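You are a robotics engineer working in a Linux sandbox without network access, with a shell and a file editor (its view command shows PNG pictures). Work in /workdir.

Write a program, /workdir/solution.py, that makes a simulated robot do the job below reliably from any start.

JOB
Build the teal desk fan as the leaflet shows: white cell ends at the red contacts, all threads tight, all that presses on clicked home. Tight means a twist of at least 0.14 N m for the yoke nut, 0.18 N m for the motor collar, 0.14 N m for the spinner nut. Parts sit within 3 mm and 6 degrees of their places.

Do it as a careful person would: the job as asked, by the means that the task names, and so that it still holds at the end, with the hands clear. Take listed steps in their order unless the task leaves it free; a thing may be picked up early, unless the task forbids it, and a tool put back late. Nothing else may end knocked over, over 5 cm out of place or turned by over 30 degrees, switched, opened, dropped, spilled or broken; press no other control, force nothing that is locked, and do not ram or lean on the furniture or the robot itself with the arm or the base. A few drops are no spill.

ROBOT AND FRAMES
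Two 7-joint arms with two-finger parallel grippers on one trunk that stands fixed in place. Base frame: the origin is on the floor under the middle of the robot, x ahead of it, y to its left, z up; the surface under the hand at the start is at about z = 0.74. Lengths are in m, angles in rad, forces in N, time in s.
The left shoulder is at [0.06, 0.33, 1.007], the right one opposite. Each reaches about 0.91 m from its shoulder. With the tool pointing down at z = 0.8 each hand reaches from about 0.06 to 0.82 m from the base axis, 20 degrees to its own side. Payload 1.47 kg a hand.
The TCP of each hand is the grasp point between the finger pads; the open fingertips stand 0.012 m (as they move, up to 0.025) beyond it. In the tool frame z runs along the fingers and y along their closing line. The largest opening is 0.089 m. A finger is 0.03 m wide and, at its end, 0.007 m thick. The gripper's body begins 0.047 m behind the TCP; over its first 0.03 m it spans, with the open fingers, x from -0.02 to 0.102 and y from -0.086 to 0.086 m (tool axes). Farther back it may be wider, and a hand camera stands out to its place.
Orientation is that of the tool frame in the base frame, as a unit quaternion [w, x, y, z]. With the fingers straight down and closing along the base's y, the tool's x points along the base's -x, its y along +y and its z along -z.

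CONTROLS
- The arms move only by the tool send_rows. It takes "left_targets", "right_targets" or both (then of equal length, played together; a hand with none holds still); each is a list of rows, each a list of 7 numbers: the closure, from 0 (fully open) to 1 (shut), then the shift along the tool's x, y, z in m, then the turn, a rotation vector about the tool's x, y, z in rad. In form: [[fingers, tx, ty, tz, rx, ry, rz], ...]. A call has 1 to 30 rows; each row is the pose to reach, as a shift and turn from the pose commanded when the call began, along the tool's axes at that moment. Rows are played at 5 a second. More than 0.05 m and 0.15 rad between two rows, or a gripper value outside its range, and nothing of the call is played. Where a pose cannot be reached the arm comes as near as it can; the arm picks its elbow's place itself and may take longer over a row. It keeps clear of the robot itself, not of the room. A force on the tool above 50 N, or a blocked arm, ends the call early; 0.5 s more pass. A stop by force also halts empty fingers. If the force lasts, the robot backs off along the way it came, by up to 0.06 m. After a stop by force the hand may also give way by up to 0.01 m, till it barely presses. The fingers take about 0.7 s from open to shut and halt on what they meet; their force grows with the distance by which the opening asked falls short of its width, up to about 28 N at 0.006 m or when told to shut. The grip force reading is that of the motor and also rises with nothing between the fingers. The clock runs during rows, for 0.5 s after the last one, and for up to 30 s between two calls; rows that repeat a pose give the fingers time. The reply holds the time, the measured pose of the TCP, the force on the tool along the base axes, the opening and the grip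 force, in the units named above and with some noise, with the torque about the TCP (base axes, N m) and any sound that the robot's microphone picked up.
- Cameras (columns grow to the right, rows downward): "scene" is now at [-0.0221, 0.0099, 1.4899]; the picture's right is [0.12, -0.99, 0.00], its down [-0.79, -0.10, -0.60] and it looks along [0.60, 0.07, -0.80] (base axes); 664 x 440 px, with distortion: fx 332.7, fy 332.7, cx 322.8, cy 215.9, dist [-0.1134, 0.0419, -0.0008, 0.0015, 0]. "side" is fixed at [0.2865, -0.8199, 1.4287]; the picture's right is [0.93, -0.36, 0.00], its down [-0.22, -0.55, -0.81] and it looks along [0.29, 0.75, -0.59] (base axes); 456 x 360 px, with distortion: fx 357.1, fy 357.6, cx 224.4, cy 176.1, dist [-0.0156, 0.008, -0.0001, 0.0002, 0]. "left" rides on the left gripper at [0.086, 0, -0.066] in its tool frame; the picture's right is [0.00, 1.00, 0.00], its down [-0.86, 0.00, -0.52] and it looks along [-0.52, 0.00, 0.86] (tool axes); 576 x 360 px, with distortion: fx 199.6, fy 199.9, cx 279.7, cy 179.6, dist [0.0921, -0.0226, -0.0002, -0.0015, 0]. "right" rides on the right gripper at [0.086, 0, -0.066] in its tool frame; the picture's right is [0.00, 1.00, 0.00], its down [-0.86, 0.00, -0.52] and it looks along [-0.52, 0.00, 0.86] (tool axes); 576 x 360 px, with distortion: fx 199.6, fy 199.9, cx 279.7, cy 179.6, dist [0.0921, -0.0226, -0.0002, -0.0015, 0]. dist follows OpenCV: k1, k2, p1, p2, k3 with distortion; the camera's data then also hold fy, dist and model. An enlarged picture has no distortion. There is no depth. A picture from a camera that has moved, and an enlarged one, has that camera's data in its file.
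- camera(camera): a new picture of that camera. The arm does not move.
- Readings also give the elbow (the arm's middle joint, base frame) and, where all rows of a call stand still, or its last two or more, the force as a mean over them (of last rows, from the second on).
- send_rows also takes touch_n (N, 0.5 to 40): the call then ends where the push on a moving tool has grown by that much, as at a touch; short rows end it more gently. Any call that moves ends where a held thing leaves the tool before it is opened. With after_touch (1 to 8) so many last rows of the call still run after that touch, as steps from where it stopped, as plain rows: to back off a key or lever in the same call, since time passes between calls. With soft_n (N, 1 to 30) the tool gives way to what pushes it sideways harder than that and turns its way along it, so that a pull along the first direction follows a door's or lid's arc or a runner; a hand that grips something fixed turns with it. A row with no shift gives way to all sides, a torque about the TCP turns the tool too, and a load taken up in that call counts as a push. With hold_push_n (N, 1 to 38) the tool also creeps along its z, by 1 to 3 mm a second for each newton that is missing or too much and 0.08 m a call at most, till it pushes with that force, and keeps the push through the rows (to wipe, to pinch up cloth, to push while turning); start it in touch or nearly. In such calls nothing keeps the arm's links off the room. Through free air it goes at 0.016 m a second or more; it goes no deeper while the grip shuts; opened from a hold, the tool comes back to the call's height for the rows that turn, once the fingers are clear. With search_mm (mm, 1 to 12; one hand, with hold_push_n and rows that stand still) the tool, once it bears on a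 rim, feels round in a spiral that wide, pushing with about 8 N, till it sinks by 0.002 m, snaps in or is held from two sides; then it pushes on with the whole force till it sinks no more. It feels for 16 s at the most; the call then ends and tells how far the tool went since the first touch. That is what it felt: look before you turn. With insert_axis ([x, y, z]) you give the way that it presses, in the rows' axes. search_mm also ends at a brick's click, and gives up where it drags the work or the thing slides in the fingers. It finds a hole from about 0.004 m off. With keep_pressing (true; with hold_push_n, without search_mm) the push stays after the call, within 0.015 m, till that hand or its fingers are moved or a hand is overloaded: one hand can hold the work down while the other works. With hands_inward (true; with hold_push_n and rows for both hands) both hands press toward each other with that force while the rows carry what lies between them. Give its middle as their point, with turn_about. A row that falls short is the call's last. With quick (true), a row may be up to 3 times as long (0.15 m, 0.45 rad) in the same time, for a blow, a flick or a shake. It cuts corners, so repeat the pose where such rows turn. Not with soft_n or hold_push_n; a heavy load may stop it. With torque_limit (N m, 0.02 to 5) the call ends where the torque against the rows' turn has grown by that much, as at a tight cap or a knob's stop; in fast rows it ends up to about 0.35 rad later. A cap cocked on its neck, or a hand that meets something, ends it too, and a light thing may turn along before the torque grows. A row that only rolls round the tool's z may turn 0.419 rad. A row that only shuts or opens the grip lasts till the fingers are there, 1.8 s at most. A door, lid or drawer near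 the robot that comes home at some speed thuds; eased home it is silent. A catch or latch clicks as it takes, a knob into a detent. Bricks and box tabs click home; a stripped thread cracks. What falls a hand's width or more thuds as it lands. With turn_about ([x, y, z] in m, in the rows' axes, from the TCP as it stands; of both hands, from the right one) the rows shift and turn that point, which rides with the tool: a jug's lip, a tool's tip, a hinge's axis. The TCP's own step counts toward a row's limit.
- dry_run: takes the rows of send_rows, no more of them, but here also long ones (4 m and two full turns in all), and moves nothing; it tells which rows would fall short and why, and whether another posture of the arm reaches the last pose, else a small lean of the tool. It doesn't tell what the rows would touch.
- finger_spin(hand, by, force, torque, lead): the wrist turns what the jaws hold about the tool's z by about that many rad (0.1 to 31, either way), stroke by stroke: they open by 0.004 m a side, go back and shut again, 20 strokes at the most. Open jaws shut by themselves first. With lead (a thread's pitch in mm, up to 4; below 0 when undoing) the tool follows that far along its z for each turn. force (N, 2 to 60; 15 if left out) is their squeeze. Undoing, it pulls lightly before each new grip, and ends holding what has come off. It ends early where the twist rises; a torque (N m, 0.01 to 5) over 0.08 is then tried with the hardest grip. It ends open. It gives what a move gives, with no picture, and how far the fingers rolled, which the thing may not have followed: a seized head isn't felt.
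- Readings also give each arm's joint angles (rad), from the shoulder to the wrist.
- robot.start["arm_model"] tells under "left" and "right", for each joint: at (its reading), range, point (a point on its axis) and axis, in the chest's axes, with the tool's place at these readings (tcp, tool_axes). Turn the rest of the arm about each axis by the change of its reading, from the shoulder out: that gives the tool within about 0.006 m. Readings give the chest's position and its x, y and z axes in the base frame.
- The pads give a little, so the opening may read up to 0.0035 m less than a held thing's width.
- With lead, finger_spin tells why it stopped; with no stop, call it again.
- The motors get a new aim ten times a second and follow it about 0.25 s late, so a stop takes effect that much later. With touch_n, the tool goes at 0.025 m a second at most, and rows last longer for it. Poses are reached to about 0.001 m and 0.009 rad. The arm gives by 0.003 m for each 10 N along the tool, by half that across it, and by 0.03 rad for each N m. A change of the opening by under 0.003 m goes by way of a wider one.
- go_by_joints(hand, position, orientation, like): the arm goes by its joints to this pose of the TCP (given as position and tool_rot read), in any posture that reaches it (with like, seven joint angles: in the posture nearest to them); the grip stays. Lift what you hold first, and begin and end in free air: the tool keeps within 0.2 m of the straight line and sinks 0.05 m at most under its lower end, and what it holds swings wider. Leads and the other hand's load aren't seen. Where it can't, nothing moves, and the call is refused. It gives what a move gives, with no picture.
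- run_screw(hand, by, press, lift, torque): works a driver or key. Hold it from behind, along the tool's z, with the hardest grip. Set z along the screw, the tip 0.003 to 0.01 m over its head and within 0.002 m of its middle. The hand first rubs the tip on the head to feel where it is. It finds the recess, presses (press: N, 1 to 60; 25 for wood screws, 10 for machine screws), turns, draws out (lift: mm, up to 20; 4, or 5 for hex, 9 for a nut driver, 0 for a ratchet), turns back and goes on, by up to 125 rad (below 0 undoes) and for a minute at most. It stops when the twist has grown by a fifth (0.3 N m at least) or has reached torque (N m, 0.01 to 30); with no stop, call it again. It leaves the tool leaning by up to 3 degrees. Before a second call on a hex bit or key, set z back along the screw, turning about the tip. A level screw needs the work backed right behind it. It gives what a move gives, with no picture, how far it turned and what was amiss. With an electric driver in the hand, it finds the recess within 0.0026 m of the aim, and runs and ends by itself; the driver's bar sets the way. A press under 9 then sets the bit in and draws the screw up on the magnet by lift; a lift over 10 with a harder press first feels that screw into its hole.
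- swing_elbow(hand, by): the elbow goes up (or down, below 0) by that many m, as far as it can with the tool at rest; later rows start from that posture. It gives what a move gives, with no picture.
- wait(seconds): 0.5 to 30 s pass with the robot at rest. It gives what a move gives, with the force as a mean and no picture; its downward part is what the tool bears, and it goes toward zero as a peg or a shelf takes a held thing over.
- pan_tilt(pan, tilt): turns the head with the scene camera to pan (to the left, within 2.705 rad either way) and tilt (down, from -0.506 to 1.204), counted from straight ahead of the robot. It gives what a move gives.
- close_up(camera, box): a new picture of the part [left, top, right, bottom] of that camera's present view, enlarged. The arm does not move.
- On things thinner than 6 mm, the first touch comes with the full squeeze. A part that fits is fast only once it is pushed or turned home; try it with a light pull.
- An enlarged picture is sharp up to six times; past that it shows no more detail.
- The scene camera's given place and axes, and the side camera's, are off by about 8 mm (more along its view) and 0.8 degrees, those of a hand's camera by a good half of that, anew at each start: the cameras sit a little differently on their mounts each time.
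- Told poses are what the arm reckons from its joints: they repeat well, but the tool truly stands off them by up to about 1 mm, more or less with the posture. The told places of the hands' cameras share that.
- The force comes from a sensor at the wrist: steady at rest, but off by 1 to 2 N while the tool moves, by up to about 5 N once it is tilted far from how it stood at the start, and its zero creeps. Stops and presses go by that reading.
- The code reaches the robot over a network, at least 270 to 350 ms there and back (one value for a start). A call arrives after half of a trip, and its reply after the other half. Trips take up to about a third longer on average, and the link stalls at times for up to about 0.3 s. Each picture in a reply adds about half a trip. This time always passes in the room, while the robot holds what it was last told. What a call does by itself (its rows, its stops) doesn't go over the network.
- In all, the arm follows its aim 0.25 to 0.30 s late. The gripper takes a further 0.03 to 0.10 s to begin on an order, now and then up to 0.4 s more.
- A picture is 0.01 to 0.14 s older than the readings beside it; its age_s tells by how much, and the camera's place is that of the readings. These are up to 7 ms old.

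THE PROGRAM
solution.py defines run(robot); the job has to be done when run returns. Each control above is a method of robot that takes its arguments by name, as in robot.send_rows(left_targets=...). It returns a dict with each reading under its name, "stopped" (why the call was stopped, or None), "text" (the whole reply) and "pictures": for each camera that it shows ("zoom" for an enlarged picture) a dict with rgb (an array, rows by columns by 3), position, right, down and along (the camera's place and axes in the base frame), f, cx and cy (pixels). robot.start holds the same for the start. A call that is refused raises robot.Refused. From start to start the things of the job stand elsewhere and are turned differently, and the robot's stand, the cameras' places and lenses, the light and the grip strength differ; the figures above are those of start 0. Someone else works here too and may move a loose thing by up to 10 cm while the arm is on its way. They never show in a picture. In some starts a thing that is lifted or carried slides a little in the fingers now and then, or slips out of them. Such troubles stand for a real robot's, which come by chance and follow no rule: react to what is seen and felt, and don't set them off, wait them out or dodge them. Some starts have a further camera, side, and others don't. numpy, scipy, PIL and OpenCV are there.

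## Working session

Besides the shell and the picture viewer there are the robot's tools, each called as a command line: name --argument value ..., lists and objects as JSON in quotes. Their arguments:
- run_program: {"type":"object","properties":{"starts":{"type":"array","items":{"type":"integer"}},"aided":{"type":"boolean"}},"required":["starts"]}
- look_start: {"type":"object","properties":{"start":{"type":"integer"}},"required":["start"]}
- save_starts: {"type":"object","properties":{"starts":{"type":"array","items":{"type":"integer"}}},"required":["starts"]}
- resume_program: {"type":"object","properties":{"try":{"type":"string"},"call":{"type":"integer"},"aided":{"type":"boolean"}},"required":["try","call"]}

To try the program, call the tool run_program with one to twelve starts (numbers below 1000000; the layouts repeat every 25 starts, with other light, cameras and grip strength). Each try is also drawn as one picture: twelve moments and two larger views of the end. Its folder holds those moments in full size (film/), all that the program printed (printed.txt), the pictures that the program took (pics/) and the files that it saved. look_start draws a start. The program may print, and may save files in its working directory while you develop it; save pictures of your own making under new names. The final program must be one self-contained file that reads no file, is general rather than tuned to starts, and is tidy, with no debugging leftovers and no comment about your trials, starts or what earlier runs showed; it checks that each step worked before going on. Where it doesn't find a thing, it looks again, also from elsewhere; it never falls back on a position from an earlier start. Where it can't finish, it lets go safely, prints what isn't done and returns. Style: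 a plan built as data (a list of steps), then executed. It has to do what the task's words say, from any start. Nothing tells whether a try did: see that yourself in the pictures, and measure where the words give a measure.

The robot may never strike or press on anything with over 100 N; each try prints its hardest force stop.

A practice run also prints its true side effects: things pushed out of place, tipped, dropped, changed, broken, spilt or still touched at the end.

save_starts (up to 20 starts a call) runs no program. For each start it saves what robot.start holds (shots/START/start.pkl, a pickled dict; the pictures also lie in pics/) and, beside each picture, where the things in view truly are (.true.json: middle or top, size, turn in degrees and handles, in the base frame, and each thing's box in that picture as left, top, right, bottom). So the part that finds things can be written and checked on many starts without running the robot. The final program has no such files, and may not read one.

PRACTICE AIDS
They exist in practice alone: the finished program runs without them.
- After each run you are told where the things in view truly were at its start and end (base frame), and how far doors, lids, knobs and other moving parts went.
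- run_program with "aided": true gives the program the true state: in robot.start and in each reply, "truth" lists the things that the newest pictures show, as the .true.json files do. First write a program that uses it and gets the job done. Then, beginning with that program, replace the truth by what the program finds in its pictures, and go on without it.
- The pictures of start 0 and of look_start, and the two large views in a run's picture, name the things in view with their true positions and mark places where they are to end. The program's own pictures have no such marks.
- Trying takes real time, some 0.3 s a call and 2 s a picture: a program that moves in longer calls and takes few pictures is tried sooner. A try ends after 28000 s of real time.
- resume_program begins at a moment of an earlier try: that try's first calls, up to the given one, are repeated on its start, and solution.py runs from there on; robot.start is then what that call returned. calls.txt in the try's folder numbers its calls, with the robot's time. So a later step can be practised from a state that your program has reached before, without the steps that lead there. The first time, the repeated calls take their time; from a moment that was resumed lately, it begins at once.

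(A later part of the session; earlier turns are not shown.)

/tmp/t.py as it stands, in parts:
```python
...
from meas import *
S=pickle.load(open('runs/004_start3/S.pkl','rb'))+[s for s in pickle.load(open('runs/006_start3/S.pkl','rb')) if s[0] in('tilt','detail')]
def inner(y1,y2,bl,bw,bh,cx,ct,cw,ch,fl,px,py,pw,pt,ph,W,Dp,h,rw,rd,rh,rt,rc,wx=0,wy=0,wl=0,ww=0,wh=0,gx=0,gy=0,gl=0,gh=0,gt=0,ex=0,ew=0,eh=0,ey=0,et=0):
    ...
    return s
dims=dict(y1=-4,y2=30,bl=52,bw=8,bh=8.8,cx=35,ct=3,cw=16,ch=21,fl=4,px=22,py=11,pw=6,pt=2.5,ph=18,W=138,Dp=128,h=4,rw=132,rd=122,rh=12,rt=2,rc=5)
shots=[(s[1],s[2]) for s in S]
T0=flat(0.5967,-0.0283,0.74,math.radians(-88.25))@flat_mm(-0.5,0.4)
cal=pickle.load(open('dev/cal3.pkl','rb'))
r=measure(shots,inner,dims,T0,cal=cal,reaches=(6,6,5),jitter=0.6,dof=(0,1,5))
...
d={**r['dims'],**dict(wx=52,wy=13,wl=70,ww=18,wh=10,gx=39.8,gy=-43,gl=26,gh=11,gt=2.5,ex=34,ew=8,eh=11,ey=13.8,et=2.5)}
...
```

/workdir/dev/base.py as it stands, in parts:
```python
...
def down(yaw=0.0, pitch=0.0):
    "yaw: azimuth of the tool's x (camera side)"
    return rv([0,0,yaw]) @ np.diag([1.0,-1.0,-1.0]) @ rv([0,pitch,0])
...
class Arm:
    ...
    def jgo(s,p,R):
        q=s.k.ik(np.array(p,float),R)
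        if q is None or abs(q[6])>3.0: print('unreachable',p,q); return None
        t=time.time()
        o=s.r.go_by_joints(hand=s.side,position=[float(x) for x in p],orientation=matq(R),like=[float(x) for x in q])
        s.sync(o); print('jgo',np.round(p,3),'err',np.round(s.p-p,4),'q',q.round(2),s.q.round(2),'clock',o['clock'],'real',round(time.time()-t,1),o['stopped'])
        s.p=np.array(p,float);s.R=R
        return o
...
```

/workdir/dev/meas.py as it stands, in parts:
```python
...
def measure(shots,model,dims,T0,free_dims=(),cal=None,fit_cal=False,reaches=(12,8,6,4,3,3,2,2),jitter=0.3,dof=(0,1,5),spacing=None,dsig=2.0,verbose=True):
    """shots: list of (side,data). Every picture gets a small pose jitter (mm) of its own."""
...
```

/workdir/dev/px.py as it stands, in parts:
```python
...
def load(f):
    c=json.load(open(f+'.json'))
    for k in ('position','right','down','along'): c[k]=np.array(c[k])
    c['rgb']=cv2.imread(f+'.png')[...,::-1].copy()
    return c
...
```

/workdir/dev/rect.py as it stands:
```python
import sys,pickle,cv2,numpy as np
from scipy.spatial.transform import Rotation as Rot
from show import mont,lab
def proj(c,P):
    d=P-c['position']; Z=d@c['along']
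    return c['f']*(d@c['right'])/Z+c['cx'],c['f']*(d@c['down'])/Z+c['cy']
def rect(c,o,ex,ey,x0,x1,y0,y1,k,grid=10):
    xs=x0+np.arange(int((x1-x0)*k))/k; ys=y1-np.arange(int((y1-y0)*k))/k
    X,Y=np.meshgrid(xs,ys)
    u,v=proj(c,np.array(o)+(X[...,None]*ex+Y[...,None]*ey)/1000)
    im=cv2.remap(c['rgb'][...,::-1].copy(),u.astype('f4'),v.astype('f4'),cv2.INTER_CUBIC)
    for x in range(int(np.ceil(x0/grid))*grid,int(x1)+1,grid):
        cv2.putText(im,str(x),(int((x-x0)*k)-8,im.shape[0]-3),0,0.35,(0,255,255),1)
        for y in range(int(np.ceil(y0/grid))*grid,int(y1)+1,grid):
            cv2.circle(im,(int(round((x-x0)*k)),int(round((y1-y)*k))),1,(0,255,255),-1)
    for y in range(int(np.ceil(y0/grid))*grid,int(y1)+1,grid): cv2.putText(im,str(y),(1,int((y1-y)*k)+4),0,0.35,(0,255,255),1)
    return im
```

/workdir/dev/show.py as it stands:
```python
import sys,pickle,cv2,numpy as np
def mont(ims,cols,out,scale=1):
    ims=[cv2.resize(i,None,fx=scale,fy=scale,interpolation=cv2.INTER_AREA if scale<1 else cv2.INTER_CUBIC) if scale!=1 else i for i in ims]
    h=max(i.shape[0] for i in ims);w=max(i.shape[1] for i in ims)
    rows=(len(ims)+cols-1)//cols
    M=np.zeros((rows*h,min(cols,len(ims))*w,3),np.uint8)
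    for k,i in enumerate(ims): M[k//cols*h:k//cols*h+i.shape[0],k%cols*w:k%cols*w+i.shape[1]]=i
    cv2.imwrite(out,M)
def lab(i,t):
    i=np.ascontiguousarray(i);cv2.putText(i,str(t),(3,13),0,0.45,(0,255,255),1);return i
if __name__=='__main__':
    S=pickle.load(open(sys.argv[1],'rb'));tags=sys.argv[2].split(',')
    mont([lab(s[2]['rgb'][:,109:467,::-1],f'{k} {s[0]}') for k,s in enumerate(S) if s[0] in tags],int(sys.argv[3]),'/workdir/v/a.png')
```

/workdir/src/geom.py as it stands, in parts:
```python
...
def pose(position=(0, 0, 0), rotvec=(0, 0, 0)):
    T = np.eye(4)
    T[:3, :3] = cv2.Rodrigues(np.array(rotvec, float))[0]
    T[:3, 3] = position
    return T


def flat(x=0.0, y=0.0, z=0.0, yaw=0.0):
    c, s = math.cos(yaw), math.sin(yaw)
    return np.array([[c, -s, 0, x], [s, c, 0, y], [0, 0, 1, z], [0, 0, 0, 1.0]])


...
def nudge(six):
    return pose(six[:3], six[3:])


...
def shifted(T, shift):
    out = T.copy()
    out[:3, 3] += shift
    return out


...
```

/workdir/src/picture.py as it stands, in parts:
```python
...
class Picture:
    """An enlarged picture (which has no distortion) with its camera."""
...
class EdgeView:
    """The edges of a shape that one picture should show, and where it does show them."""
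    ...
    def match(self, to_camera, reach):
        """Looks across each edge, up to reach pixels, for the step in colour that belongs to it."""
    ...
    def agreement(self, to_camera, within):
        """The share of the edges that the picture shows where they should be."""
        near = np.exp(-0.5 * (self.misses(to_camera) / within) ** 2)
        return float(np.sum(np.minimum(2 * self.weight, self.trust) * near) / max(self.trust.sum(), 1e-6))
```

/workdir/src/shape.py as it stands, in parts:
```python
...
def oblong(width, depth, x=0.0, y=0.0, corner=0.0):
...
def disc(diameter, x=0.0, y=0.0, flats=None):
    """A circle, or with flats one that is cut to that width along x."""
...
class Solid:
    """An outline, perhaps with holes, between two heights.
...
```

View /workdir/v/a.png

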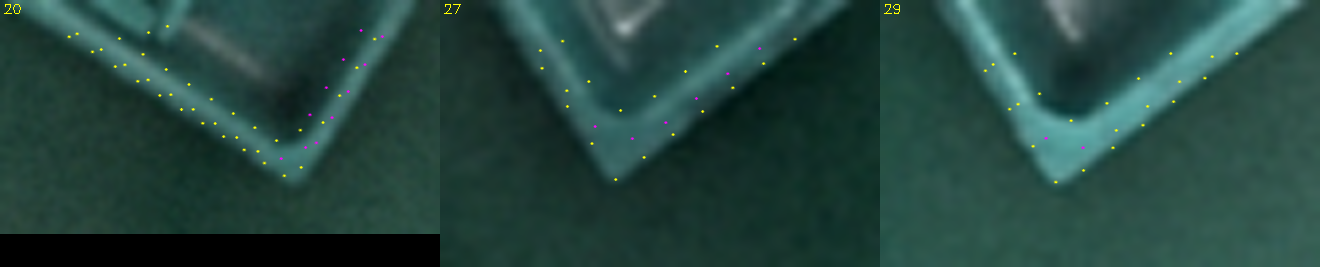

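```bash
cd /workdir; cat > /tmp/m.py <<'E'
import sys; sys.path.insert(0,'dev')
from meas import *
s=open('/tmp/t.py').read(); exec(s[s.index('S=pickle'):s.index('dims=dict(y1')])
b=pickle.load(open('/tmp/base1.pkl','rb')); d=b['dims']
d.update(y1=-4,y2=30,bl=52,bw=8,bh=7.6,cx=34.95,ct=3.4,cw=16,ch=20.75,px=22,py=11.1,pw=5.8,pt=2.8,ph=17.2,W=138,Dp=128,h=4,rw=132,rd=122,rh=12.6,rt=2.15,wx=52,wy=14,wl=69.4,ww=17.4,wh=10.75,gx=40,gy=-43,gl=26,gh=11.8,gt=3.5,ex=34.3,ew=8.7,eh=12,ey=14,et=3)
keep=[i for i in range(len(S)) if i not in (20,21,22,27,28,29)]
shots=[(S[i][1],S[i][2]) for i in keep]
cal={k:v-np.array([0,-0.517,0.856,0,0,0])*0.0013 for k,v in b['cal'].items()}
r=measure(shots,inner,d,b['T'],cal=cal,fit_cal=True,reaches=(8,6,5,3,3,2,2),jitter=0.5)
r=measure(shots,inner,d,r['T'],free_dims=['wx','wy','ww','wl','wh','gx','gy','gl','gh','gt','h'],cal=r['cal'],reaches=(5,4,3,3,2,2),jitter=0.5)
pickle.dump(r['cal'],open('dev/cal3.pkl','wb'))
mont([r['ims'][i] for i in (30,33,38)],3,'v/a.png')
E
python3 /tmp/m.py
cat > /tmp/m2.py <<'E'
import sys; sys.path.insert(0,'dev')
from meas import *
S=pickle.load(open('runs/005_start3/S.pkl','rb')); S6=pickle.load(open('runs/006_start3/S.pkl','rb'))
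cal=pickle.load(open('dev/cal3.pkl','rb')); ims=[]
def go(tags,model,dims,x,y,yaw,fixed=(),pre=(25,20,15,10),show=(1,),src=S,dof=(0,1,5),idx=None):
    print('==',tags)
    shots=[(s[1],s[2]) for k,s in enumerate(src) if s[0] in tags and (idx is None or k in idx)]
    r=measure(shots,model,dims,flat(x,y,0.74,math.radians(yaw)),cal=cal,reaches=pre,jitter=0.3,verbose=False,dof=dof)
    r=measure(shots,model,dims,r['T'],free_dims=[k for k in dims if k not in fixed],cal=cal,reaches=(14,10,8,6,5,4,3,3,2,2),jitter=0.35,dof=dof)
    ims.extend(r['ims'][i] for i in show); return r
if __name__=='__main__':
  go(['knob'],lambda d,h:[Solid(disc(d),0,h,foot=0.5)],dict(d=20,h=14),0.487,-0.073,0)
  go(['collar'],lambda d,h,b,t:[Solid(disc(d),0,h,foot=0.5,holes=[disc(b)]),Solid(disc(b+4),h-t,h-0.01,holes=[disc(b+0.01)],top=0,side=0,foot=1)],dict(d=44,h=15,b=14,t=3),0.462,0.004,0)
  go(['weight'],lambda w,l,h:[Solid(oblong(w,l),0,h,foot=0.3,side=0.3)],dict(w=12,l=64,h=20),0.399,-0.113,-110)
  go(['cell'],lambda d,l,b:[Solid(disc(d),-l/2,b,foot=1,frame=pose((0,0,d/2000),(0,math.pi/2,0))),Solid(disc(d),b,l/2,foot=0,frame=pose((0,0,d/2000),(0,math.pi/2,0)))],dict(d=18,l=65,b=25),0.477,-0.263,-30)
  go(['clip'],lambda w,l,h:[Solid(oblong(w,l,corner=1.2),0,h,foot=0.5,side=0.5)],dict(w=13,l=31,h=14),0.548,-0.403,119,show=(2,))
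  go(['motor'],lambda d,f,h,b,bh,s,sh:[Solid(disc(d,flats=f),0,h,foot=0.1,side=0.2),Solid(disc(b),h,bh,foot=1),Solid(disc(s),bh,sh,top=0.2,foot=0.5)],dict(d=28,f=22,h=22,b=11,bh=26,s=5,sh=54),0.692,-0.331,160)
  go(['board'],lambda l,w,t,bw,bl,bh,px,pw,ph,s,sh:[Solid(oblong(l,w),0,t),Solid(oblong(bw,bl),t,bh,foot=1)]+[Solid(oblong(pw,pw,k*px),t,ph,side=0.2) for k in(-1,1)]+[Solid(disc(s,k*px),ph,sh,foot=0.5) for k in (-1,1)],dict(l=76,w=24,t=1.6,bw=14,bl=20,bh=16,px=22,pw=12,ph=9,s=5,sh=36),0.737,-0.506,66)
  go(['cap'],lambda d,h,l:[Solid(disc(d),l,h,foot=0.5)],dict(d=38,h=10,l=4),0.707,-0.250,0,idx=(27,28))
  go(['hub','impeller'],lambda d,h,b:[Solid(disc(d),0,h,holes=[disc(b)],side=0.3,foot=0.2)],dict(d=22,h=19,b=5.8),0.4295,0.361,0,show=(5,),pre=(30,30,20,15,10))
  go(['shell','stud'],lambda w,l,c,h,y,b,bh,s,sh,hx,hy,hd:[Solid(oblong(w,l,corner=c),0,h,foot=0.5,top=0.3,holes=[disc(hd,k*hx,hy) for k in (-1,1)]),Solid(oblong(b,b,0,y),h,bh,foot=1,top=0.3),Solid(disc(s,0,y),bh,sh,top=0.3,foot=1)],dict(w=138,l=128,c=6,h=27,y=14,b=16,bh=31,s=8,sh=49,hx=22,hy=-43,hd=8),0.478,0.134,-4,show=(2,5))
  mont(ims,4,'v/b.png',0.8)
E
python3 /tmp/m2.py
```

```text
pose [596.668 -28.264 740.   ] -88.28 tilt 0.0 agree [0.75, 0.76, 0.69, 0.78, 0.74, 0.68, 0.77, 0.73, 0.73, 0.75, 0.79, 0.78, 0.74, 0.79, 0.77, 0.71, 0.78, 0.73, 0.75, 0.8, 0.68, 0.7, 0.7, 0.74, 0.7, 0.74, 0.73, 0.72, 0.69, 0.67, 0.82, 0.78, 0.74, 0.69, 0.72, 0.74, 0.72, 0.75, 0.76, 0.75, 0.71, 0.75, 0.73, 0.66]
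dims 
cal L [ 2.191  0.256  8.015  0.65  -5.898 -2.96 ] [0.143 0.111 0.098 0.321 0.547 0.837] 
cal R [-0.595 -3.157 -1.548  2.726 -1.341 -1.594] [0.211 0.212 0.145 0.786 0.808 0.927]
jitter rms [0.257 0.499 0.298]
pose [596.641 -28.262 740.   ] -88.28 tilt 0.0 agree [0.76, 0.79, 0.72, 0.81, 0.77, 0.7, 0.8, 0.74, 0.77, 0.79, 0.83, 0.82, 0.78, 0.82, 0.8, 0.75, 0.82, 0.76, 0.8, 0.84, 0.74, 0.76, 0.7, 0.76, 0.77, 0.79, 0.73, 0.76, 0.83, 0.71, 0.87, 0.83, 0.78, 0.77, 0.78, 0.78, 0.82, 0.81, 0.82, 0.85, 0.77, 0.78, 0.77, 0.78]
dims wx=51.59(0.01), wy=14.00(0.02), ww=16.73(0.02), wl=69.71(0.04), wh=9.87(0.02), gx=39.96(0.02), gy=-43.34(0.04), gl=25.93(0.16), gh=11.76(0.05), gt=3.63(0.03), h=6.04(0.05)
jitter rms [0.239 0.489 0.276]
== ['knob']
pose [486.925 -72.949 740.   ] -1.12 tilt 0.0 agree [0.77, 0.76, 0.74]
dims d=20.00(0.03), h=12.88(0.06)
jitter rms [0.137 0.16  0.501]
== ['collar']
pose [465.786   5.159 740.   ] 0.71 tilt 0.0 agree [0.85, 0.87, 0.88]
dims d=46.26(0.06), h=15.07(0.05), b=14.76(0.03), t=3.07(0.05)
jitter rms [0.227 0.099 0.106]
== ['weight']
pose [ 399.043 -113.667  740.   ] -109.69 tilt 0.0 agree [0.56, 0.9, 0.92]
dims w=11.79(0.04), l=63.98(0.11), h=19.29(0.09)
jitter rms [0.135 0.324 0.667]
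== ['cell']
pose [ 477.278 -262.788  740.   ] -29.92 tilt 0.0 agree [0.91, 0.87, 0.9]
dims d=18.52(0.03), l=63.41(0.09), b=24.68(0.05)
jitter rms [0.077 0.326 0.418]
== ['clip']
pose [ 548.341 -403.072  740.   ] 119.3 tilt 0.0 agree [0.62, 0.76, 0.67, 0.69, 0.65]
dims w=12.56(0.02), l=30.69(0.04), h=13.61(0.04)
jitter rms [0.08  0.283 0.346]
== ['motor']
pose [ 691.517 -331.833  740.   ] 159.96 tilt 0.0 agree [0.89, 0.85, 0.86, 0.85]
dims d=27.63(0.06), f=21.64(0.06), h=21.78(0.24), b=11.88(0.05), bh=26.99(0.24), s=5.98(0.04), sh=53.67(0.27)
jitter rms [0.072 0.076 0.411]
== ['board']
pose [ 736.609 -505.491  740.   ] 65.63 tilt 0.0 agree [0.81, 0.77, 0.81]
dims l=75.75(0.18), w=23.90(0.07), t=2.34(0.44), bw=13.51(0.08), bl=21.19(0.11), bh=11.54(0.43), px=21.99(0.05), pw=11.79(0.06), ph=9.60(0.43), s=5.68(0.05), sh=36.26(0.39)
jitter rms [0.266 0.129 0.06 ]
== ['cap']
pose [ 705.072 -249.852  740.   ] 0.03 tilt 0.0 agree [0.08, 0.11]
dims d=37.67(0.17), h=9.31(0.62), l=4.50(0.65)
jitter rms [0.248 0.35  0.029]
== ['hub', 'impeller']
pose [429.074 361.445 740.   ] 0.18 tilt 0.0 agree [0.96, 0.92, 0.84, 0.92, 0.97, 0.91]
dims d=26.04(0.04), h=18.98(0.12), b=6.63(0.03)
jitter rms [0.154 0.236 0.094]
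== ['shell', 'stud']
pose [477.741 134.158 740.   ] -4.48 tilt 0.0 agree [0.85, 0.8, 0.82, 0.84, 0.82, 0.67, 0.59]
dims w=135.91(0.18), l=126.04(0.17), c=4.47(0.25), h=26.21(0.18), y=14.08(0.10), b=15.77(0.06), bh=30.44(0.23), s=8.01(0.03), sh=48.42(0.22), hx=22.10(0.17), hy=-41.90(0.14), hd=8.85(0.16)
jitter rms [0.288 0.269 0.286]
```

View /workdir/v/b.png

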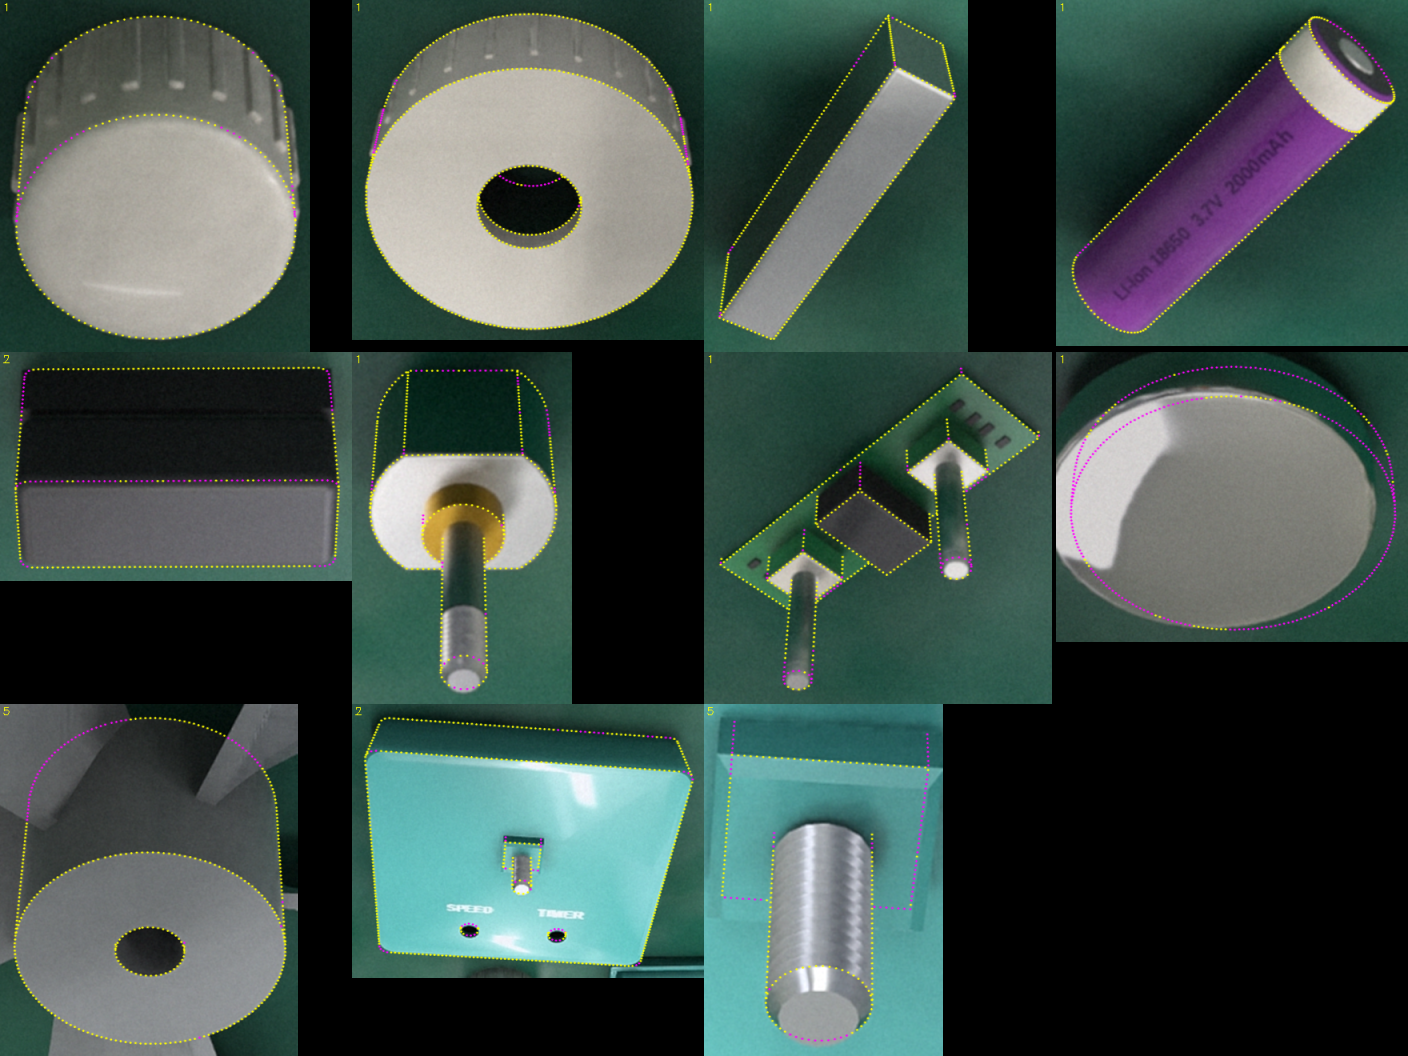

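```bash
cd /workdir; cat > /tmp/m3.py <<'E'
exec(open('/tmp/m2.py').read().split("if __name__")[0])
go(['cap'],lambda d,h,l:[Solid(disc(d),l,h,foot=0.5)],dict(d=38,h=10,l=4),0.7065,-0.2525,0,idx=(27,28),pre=(40,40,30,20,10))
go(['shell','stud'],lambda w,l,c,h,h2,y,b,bh,b2,bh2,s,sh,s2,sh2,hx,hy,hd:[Solid(oblong(w,l,corner=c),0,h2,foot=0.5,top=0.3),Solid(oblong(w-8,l-8),h2,h,top=0,side=0)]+[Solid(disc(hd,k*hx,hy),h,h+0.02,side=0) for k in (-1,1)]+[Solid(oblong(b,b,0,y),h,bh,foot=1,top=1),Solid(oblong(b2,b2,0,y),bh,bh2,foot=0,top=0.3,side=0),Solid(disc(s,0,y),bh2,sh,top=0.3,foot=1),Solid(disc(s2,0,y),sh,sh2,side=0)],dict(w=137,l=127,c=6,h=27.5,h2=26,y=14,b=18,bh=31,b2=15,bh2=32.4,s=8,sh=48,s2=5.6,sh2=49.5,hx=22,hy=-43,hd=8),0.4777,0.1342,-4.48,show=(2,5),pre=(8,6))
go(['drum','drumhub','trun'],lambda d,di,h,b,bi,bh,fl,tx,tw,t0,t1,px,pw,p0,p1:[Solid(disc(d),0,h,holes=[disc(di)],foot=0.2),Solid(disc(b),fl,bh,holes=[disc(bi)],side=0.3)]+[Solid(oblong(tx-px,tw,k*(tx+px)/2),t0,t1,foot=1) for k in(-1,1)]+[Solid(oblong(px-64,pw,k*(px+64)/2),p0,p1,foot=0.5) for k in(-1,1)],dict(d=130,di=125,h=52,b=37,bi=31,bh=18,fl=3,tx=80,tw=9,t0=28,t1=37,px=71.5,pw=16,p0=24,p1=38),0.711,0.195,77,show=(0,3,4,5),pre=(10,8,6))
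go(['nut'],lambda d,h,b:[Solid(disc(d),0,h,foot=0.5,holes=[disc(b)])],dict(d=30,h=16,b=8.8),0.777,0.043,0,fixed=('h',),show=(0,))
go(['spinner'],lambda d,h:[Solid(disc(d),0,h,foot=0.5)],dict(d=22,h=13),0.792,-0.029,0,show=(0,),pre=(50,40,30,20))
go(['grille','ghub'],lambda d,di,h,b,bi,bh,m,mi:[Solid(disc(d),0,h,holes=[disc(di)],foot=0.5),Solid(disc(b),h,bh,holes=[disc(bi)],side=0.3),Solid(disc(m),h-2,h,holes=[disc(mi)],side=0)],dict(d=136,di=124,h=18,b=42,bi=33,bh=30,m=88,mi=84),0.769,0.422,0,show=(0,1,2),pre=(40,40,30,20,10))
go(['yoke','yoked'],lambda l,w,t,q,pt,ph,fh,g,fw:[Solid(oblong(l,w),0,t,holes=[oblong(q,q)],foot=0.5)]+[Solid(oblong(pt,w,k*(l-pt)/2),t,ph,top=0.3) for k in(-1,1)]+[Solid(oblong(pt,(fw-g)/2,k*(l-pt)/2,j*(fw+g)/4),ph,fh,top=0.5) for k in(-1,1) for j in(-1,1)],dict(l=160,w=26,t=5,q=19,pt=8,ph=94,fh=111,g=10,fw=25.6),0.796,-0.363,-91,src=S6,show=(4,5,7),pre=(10,8,6))
go(['rack'],lambda l,w,t,px,p1,p2,pw,pt,ph:[Solid(oblong(l,w),0,t,foot=0.5)]+[Solid(oblong(pw,pt,k*px,y),t,ph) for k in(-1,1) for y in(-p2,-p1,p1,p2)],dict(l=64,w=68,t=4,px=22,p1=6,p2=28,pw=6,pt=2.8,ph=12),0.535,-0.177,-88,pre=(40,40,30,20,10))
mont(ims,4,'v/b.png',0.8)
E
python3 /tmp/m3.py
```

```text
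== ['cap']
pose [ 700.795 -250.985  740.   ] -1.65 tilt 0.0 agree [0.25, 0.66]
dims d=37.39(0.13), h=11.85(0.59), l=3.86(0.61)
jitter rms [0.172 0.137 0.044]
== ['shell', 'stud']
pose [477.759 134.163 740.   ] -4.48 tilt 0.0 agree [0.81, 0.83, 0.86, 0.87, 0.91, 0.9, 0.85]
dims w=135.95(0.17), l=126.10(0.17), c=4.55(0.25), h=27.30(0.20), h2=26.08(0.18), y=14.07(0.08), b=18.07(0.03), bh=31.51(0.17), b2=15.63(0.05), bh2=32.73(0.18), s=7.99(0.03), sh=48.27(0.17), s2=5.97(0.04), sh2=49.67(0.16), hx=21.98(0.10), hy=-41.90(0.12), hd=8.75(0.13)
jitter rms [0.29  0.248 0.258]
== ['drum', 'drumhub', 'trun']
pose [710.472 195.759 740.   ] 76.75 tilt 0.0 agree [0.93, 0.92, 0.93, 0.88, 0.73, 0.81]
dims d=130.39(0.10), di=125.13(0.10), h=51.82(0.07), b=38.07(0.06), bi=32.10(0.06), bh=19.86(0.10), fl=3.00(2.00), tx=80.11(0.07), tw=9.89(0.04), t0=29.20(0.08), t1=38.69(0.08), px=71.53(0.06), pw=18.16(0.05), p0=24.94(0.14), p1=38.93(0.07)
jitter rms [0.162 0.172 0.227]
== ['nut']
pose [777.044  43.032 740.   ] 0.31 tilt 0.0 agree [0.77]
dims d=30.10(0.07), b=8.65(0.06)
jitter rms [0.    0.    0.223]
== ['spinner']
pose [792.942 -31.688 740.   ] -0.65 tilt 0.0 agree [0.63]
dims d=22.46(0.07), h=9.96(0.06)
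jitter rms [0.    0.    0.003]
== ['grille', 'ghub']
pose [771.813 415.063 740.   ] -0.34 tilt 0.0 agree [0.3, 0.35, 0.22]
dims d=133.19(0.19), di=125.79(0.16), h=20.36(0.12), b=41.83(0.10), bi=32.21(0.11), bh=31.63(0.12), m=86.42(0.13), mi=82.86(0.13)
jitter rms [0.488 0.496 0.31 ]
== ['yoke', 'yoked']
pose [ 796.008 -362.919  740.   ] -91.41 tilt 0.0 agree [0.77, 0.61, 0.74, 0.83, 0.72, 0.67, 0.73, 0.8, 0.74, 0.71, 0.58, 0.81, 0.8, 0.72, 0.67, 0.83]
dims l=161.01(0.09), w=25.93(0.02), t=5.61(0.03), q=18.82(0.02), pt=7.89(0.02), ph=94.31(0.08), fh=111.03(0.07), g=10.64(0.04), fw=26.41(0.03)
jitter rms [0.306 0.363 0.479]
== ['rack']
pose [ 535.411 -178.104  740.   ] -90.06 tilt 0.0 agree [0.49, 0.5, 0.58]
dims l=65.44(0.12), w=63.38(0.09), t=6.18(0.11), px=23.04(0.05), p1=6.00(0.05), p2=28.14(0.06), pw=5.77(0.10), pt=3.02(0.07), ph=11.33(0.15)
jitter rms [0.316 0.226 0.453]
```

View /workdir/v/b.png

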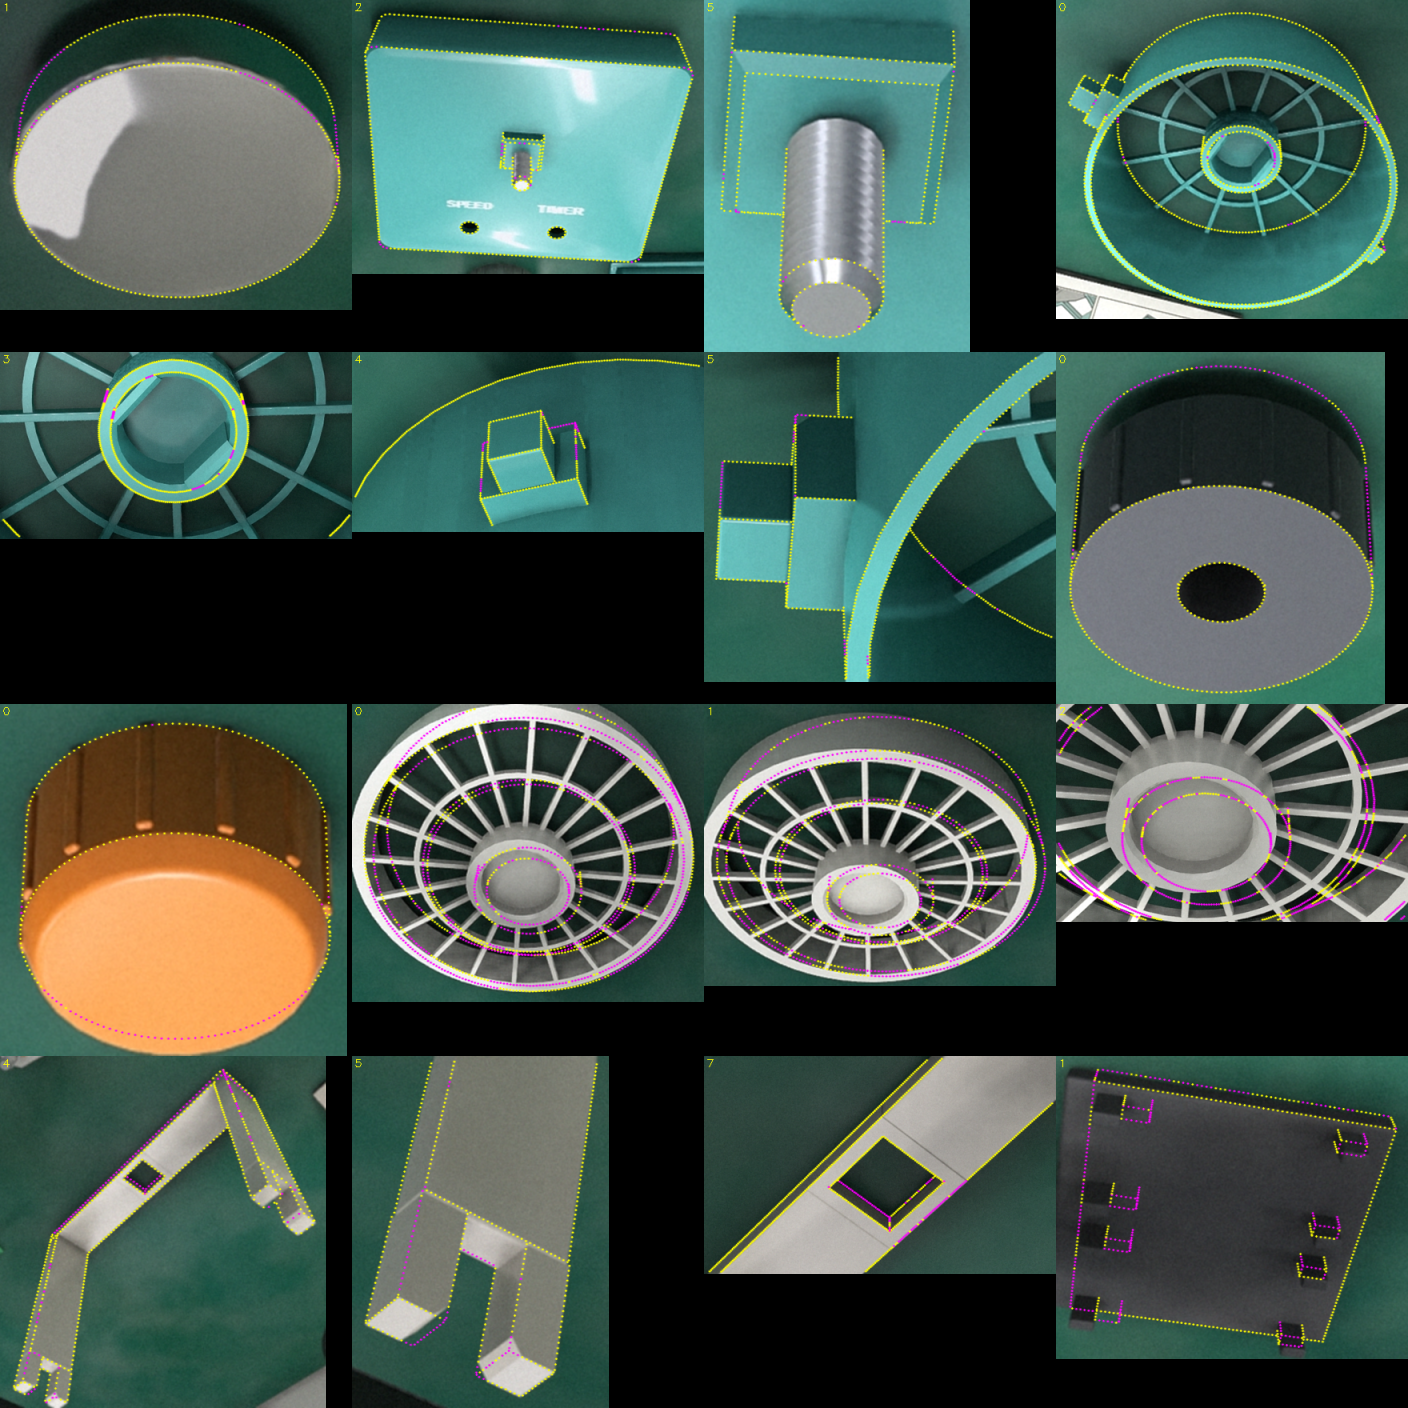

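```bash
cd /workdir; cat > /tmp/m4.py <<'E'
exec(open('/tmp/m2.py').read().split("if __name__")[0])
def best(tags,model,dims,x,y,yaw,idx=None,span=0.008):
    shots=[(s[1],s[2]) for k,s in enumerate(S) if s[0] in tags and (idx is None or k in idx)]
    pics=[Picture(d,nudge(cal[s])) for s,d in shots]; sol=model(**dims); T0=flat(x,y,0.74,math.radians(yaw)); evs=[EdgeView(sol,p,T0) for p in pics]; out=[]
    for dx in np.arange(-span,span,0.001):
        for dy in np.arange(-span,span,0.001):
            T=shifted(T0,[dx,dy,0]);a=0
            for p,ev in zip(pics,evs):
                m=inv(p.camera)@T; ev.match(m,1.5*MM/ev.pixel); a+=ev.agreement(m,0.7*MM/ev.pixel)
            out.append((a,x+dx,y+dy))
    return max(out)[1:]
m=lambda d,h,l:[Solid(disc(d),l,h,foot=0.5)]; d=dict(d=37.5,h=11,l=4)
go(['cap'],m,d,*best(['cap'],m,d,0.702,-0.251,0,idx=(27,28)),0,idx=(27,28),pre=(10,8),show=(0,1))
m=lambda d,di,h,b,bi,bh,m,mi,rd:[Solid(disc(d),0,h,holes=[disc(di)],foot=0.5),Solid(disc(b),h,bh,holes=[disc(bi)],side=0.3),Solid(disc(m),h-2,h,holes=[disc(mi)],side=0),Solid(disc(bi-0.1),h,rd,side=0)]; d=dict(d=137,di=126,h=20,b=42,bi=31,bh=30,m=86,mi=83,rd=25)
go(['grille','ghub'],m,d,*best(['grille','ghub'],m,d,0.772,0.419,0),0,show=(0,1,2),pre=(10,8))
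go(['spinner'],lambda d,h,d2,h2:[Solid(disc(d),0,h,foot=1),Solid(disc(d2),h,h2,side=0)],dict(d=22,h=10,d2=19.5,h2=13),0.793,-0.0317,0,show=(0,),pre=(10,8))
go(['rack'],lambda l,w,t,px,p1,p2,pw,pt,ph:[Solid(oblong(l,w),0,t,foot=0.5)]+[Solid(oblong(pw,pt,k*px,y),t,ph) for k in(-1,1) for y in(-p2,-p1,p1,p2)],dict(l=70,w=63.5,t=6,px=25,p1=6,p2=28,pw=6,pt=2.8,ph=12),0.5354,-0.1755,-90,pre=(20,10))
go(['yoke','yoked'],lambda l,w,t,q,pt,ph,fh,g,fw,g2,fh2:[Solid(oblong(l,w),0,t,holes=[oblong(q,q)],foot=0.5)]+[Solid(oblong(pt,w,k*(l-pt)/2),t,ph,top=0.3) for k in(-1,1)]+[Solid(oblong(pt,(fw-g)/2,k*(l-pt)/2,j*(fw+g)/4),ph,fh2,top=0.2) for k in(-1,1) for j in(-1,1)]+[Solid(oblong(pt,(fw-g2)/2,k*(l-pt)/2,j*(fw+g2)/4),fh2,fh,side=0) for k in(-1,1) for j in(-1,1)],dict(l=160,w=26,t=5.5,q=18.8,pt=8,ph=94,fh=111,g=10.6,fw=26,g2=14,fh2=108.5),0.796,-0.363,-91.4,src=S6,show=(5,10),pre=(6,))
from rect import rect
for k,z in ((36,0.749),(52,0.760)):
    s=S[k]; p=Picture(s[2],nudge(cal[s[1]])); c=dict(s[2]); c['position']=p.camera[:3,3];c['right'],c['down'],c['along']=p.camera[:3,:3].T
    a=np.radians(-150 if k==36 else 76.75);ex=np.array([np.cos(a),np.sin(a),0]);ey=np.array([-ex[1],ex[0],0])
    ims.append(rect(c,[0.4291,0.3614,z] if k==36 else [0.7105,0.1958,z],ex,ey,*((-65,65,-65,65,3.38) if k==36 else (-25,25,-25,25,8.8)),grid=10 if k==36 else 5))
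mont(ims,4,'v/b.png',0.8)
E
python3 /tmp/m4.py
```

```text
== ['cap']
pose [ 699.213 -250.035  740.   ] 1.19 tilt 0.0 agree [0.86, 0.62]
dims d=37.53(0.13), h=12.82(0.57), l=5.60(0.59)
jitter rms [0.131 0.021 0.394]
== ['grille', 'ghub']
pose [772.897 409.883 740.   ] -0.21 tilt 0.0 agree [0.91, 0.92, 0.78]
dims d=136.74(0.16), di=125.24(0.14), h=21.87(0.09), b=42.18(0.06), bi=30.15(0.08), bh=31.79(0.09), m=86.51(0.10), mi=82.11(0.10), rd=25.00(2.00)
jitter rms [0.23  0.185 0.247]
== ['spinner']
pose [792.903 -31.656 740.   ] 0.01 tilt 0.0 agree [0.81]
dims d=22.39(0.07), h=9.95(0.05), d2=20.12(0.06), h2=12.30(0.06)
jitter rms [0.    0.    0.002]
== ['rack']
pose [ 535.416 -175.248  740.   ] -90.07 tilt 0.0 agree [0.62, 0.67, 0.71]
dims l=71.45(0.11), w=63.33(0.09), t=6.23(0.11), px=25.97(0.05), p1=5.93(0.04), p2=28.08(0.05), pw=5.62(0.06), pt=3.00(0.06), ph=11.76(0.14)
jitter rms [0.301 0.259 0.598]
== ['yoke', 'yoked']
pose [ 796.01  -362.919  740.   ] -91.41 tilt 0.0 agree [0.78, 0.66, 0.75, 0.83, 0.73, 0.71, 0.74, 0.8, 0.75, 0.77, 0.61, 0.81, 0.8, 0.74, 0.69, 0.83]
dims l=161.06(0.09), w=25.93(0.02), t=5.61(0.03), q=18.82(0.02), pt=7.94(0.02), ph=94.35(0.07), fh=111.08(0.06), g=10.66(0.03), fw=26.37(0.03), g2=14.62(0.05), fh2=109.01(0.07)
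jitter rms [0.308 0.362 0.486]
```

View /workdir/v/b.png

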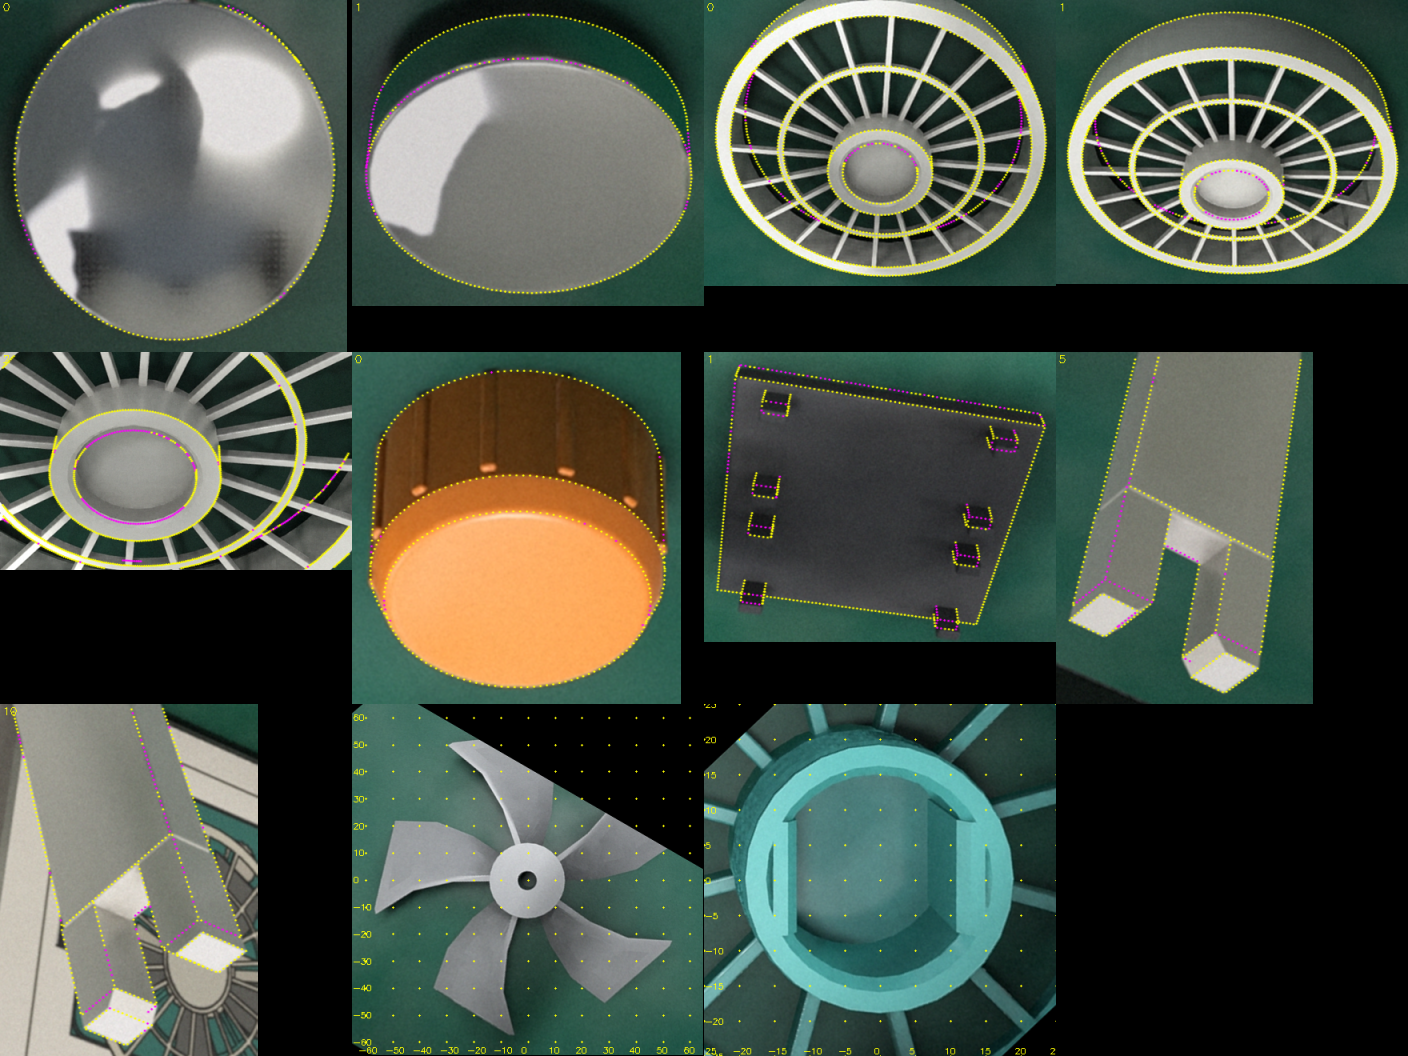

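```bash
cd /workdir
cat dev/base.py > solution.py; cat >> solution.py <<'E'
def sproj(c,P):
    d=P-c['position']; Z=d@c['along']; x=d@c['right']/Z;y=d@c['down']/Z
    k1,k2,p1,p2,k3=c['dist'];r=x*x+y*y;g=1+k1*r+k2*r*r
    return np.c_[c['f']*x*g+c['cx'],c['fy']*y*g+c['cy']]
def run(robot):
    L, R = Arm(robot, 'left'), Arm(robot, 'right')
    o=L.jgo([0.28,0.33,1.15],down(0.0))
    o=R.jgo([0.28,-0.33,1.15],down(0.0))
    robot.pan_tilt(pan=0.0,tilt=0.9)
    o=robot.camera(camera='scene'); c=o['pictures']['scene']; out={'full':c,'zooms':[],'truth':list(o['truth'])}
    out['wide']=robot.close_up(camera='scene',box=[60,30,604,390])['pictures']['zoom']
    for x0,x1 in ((0.2,0.6),(0.52,0.98)):
        for y0,y1 in ((-0.66,-0.16),(-0.26,0.24),(0.14,0.66)):
            P=np.array([[x,y,z] for x in (x0,x1) for y in (y0,y1) for z in (0.74,0.77)]); uv=sproj(c,P)
            lo=np.maximum(uv.min(0),0);hi=np.minimum(uv.max(0),[664,440])
            o=robot.close_up(camera='scene',box=[int(v) for v in (*lo,*hi)]); out['zooms'].append(o['pictures']['zoom']); out['truth']+=o['truth']
    pickle.dump(out,open('V.pkl','wb'))
E
```

```text
(no output)
```

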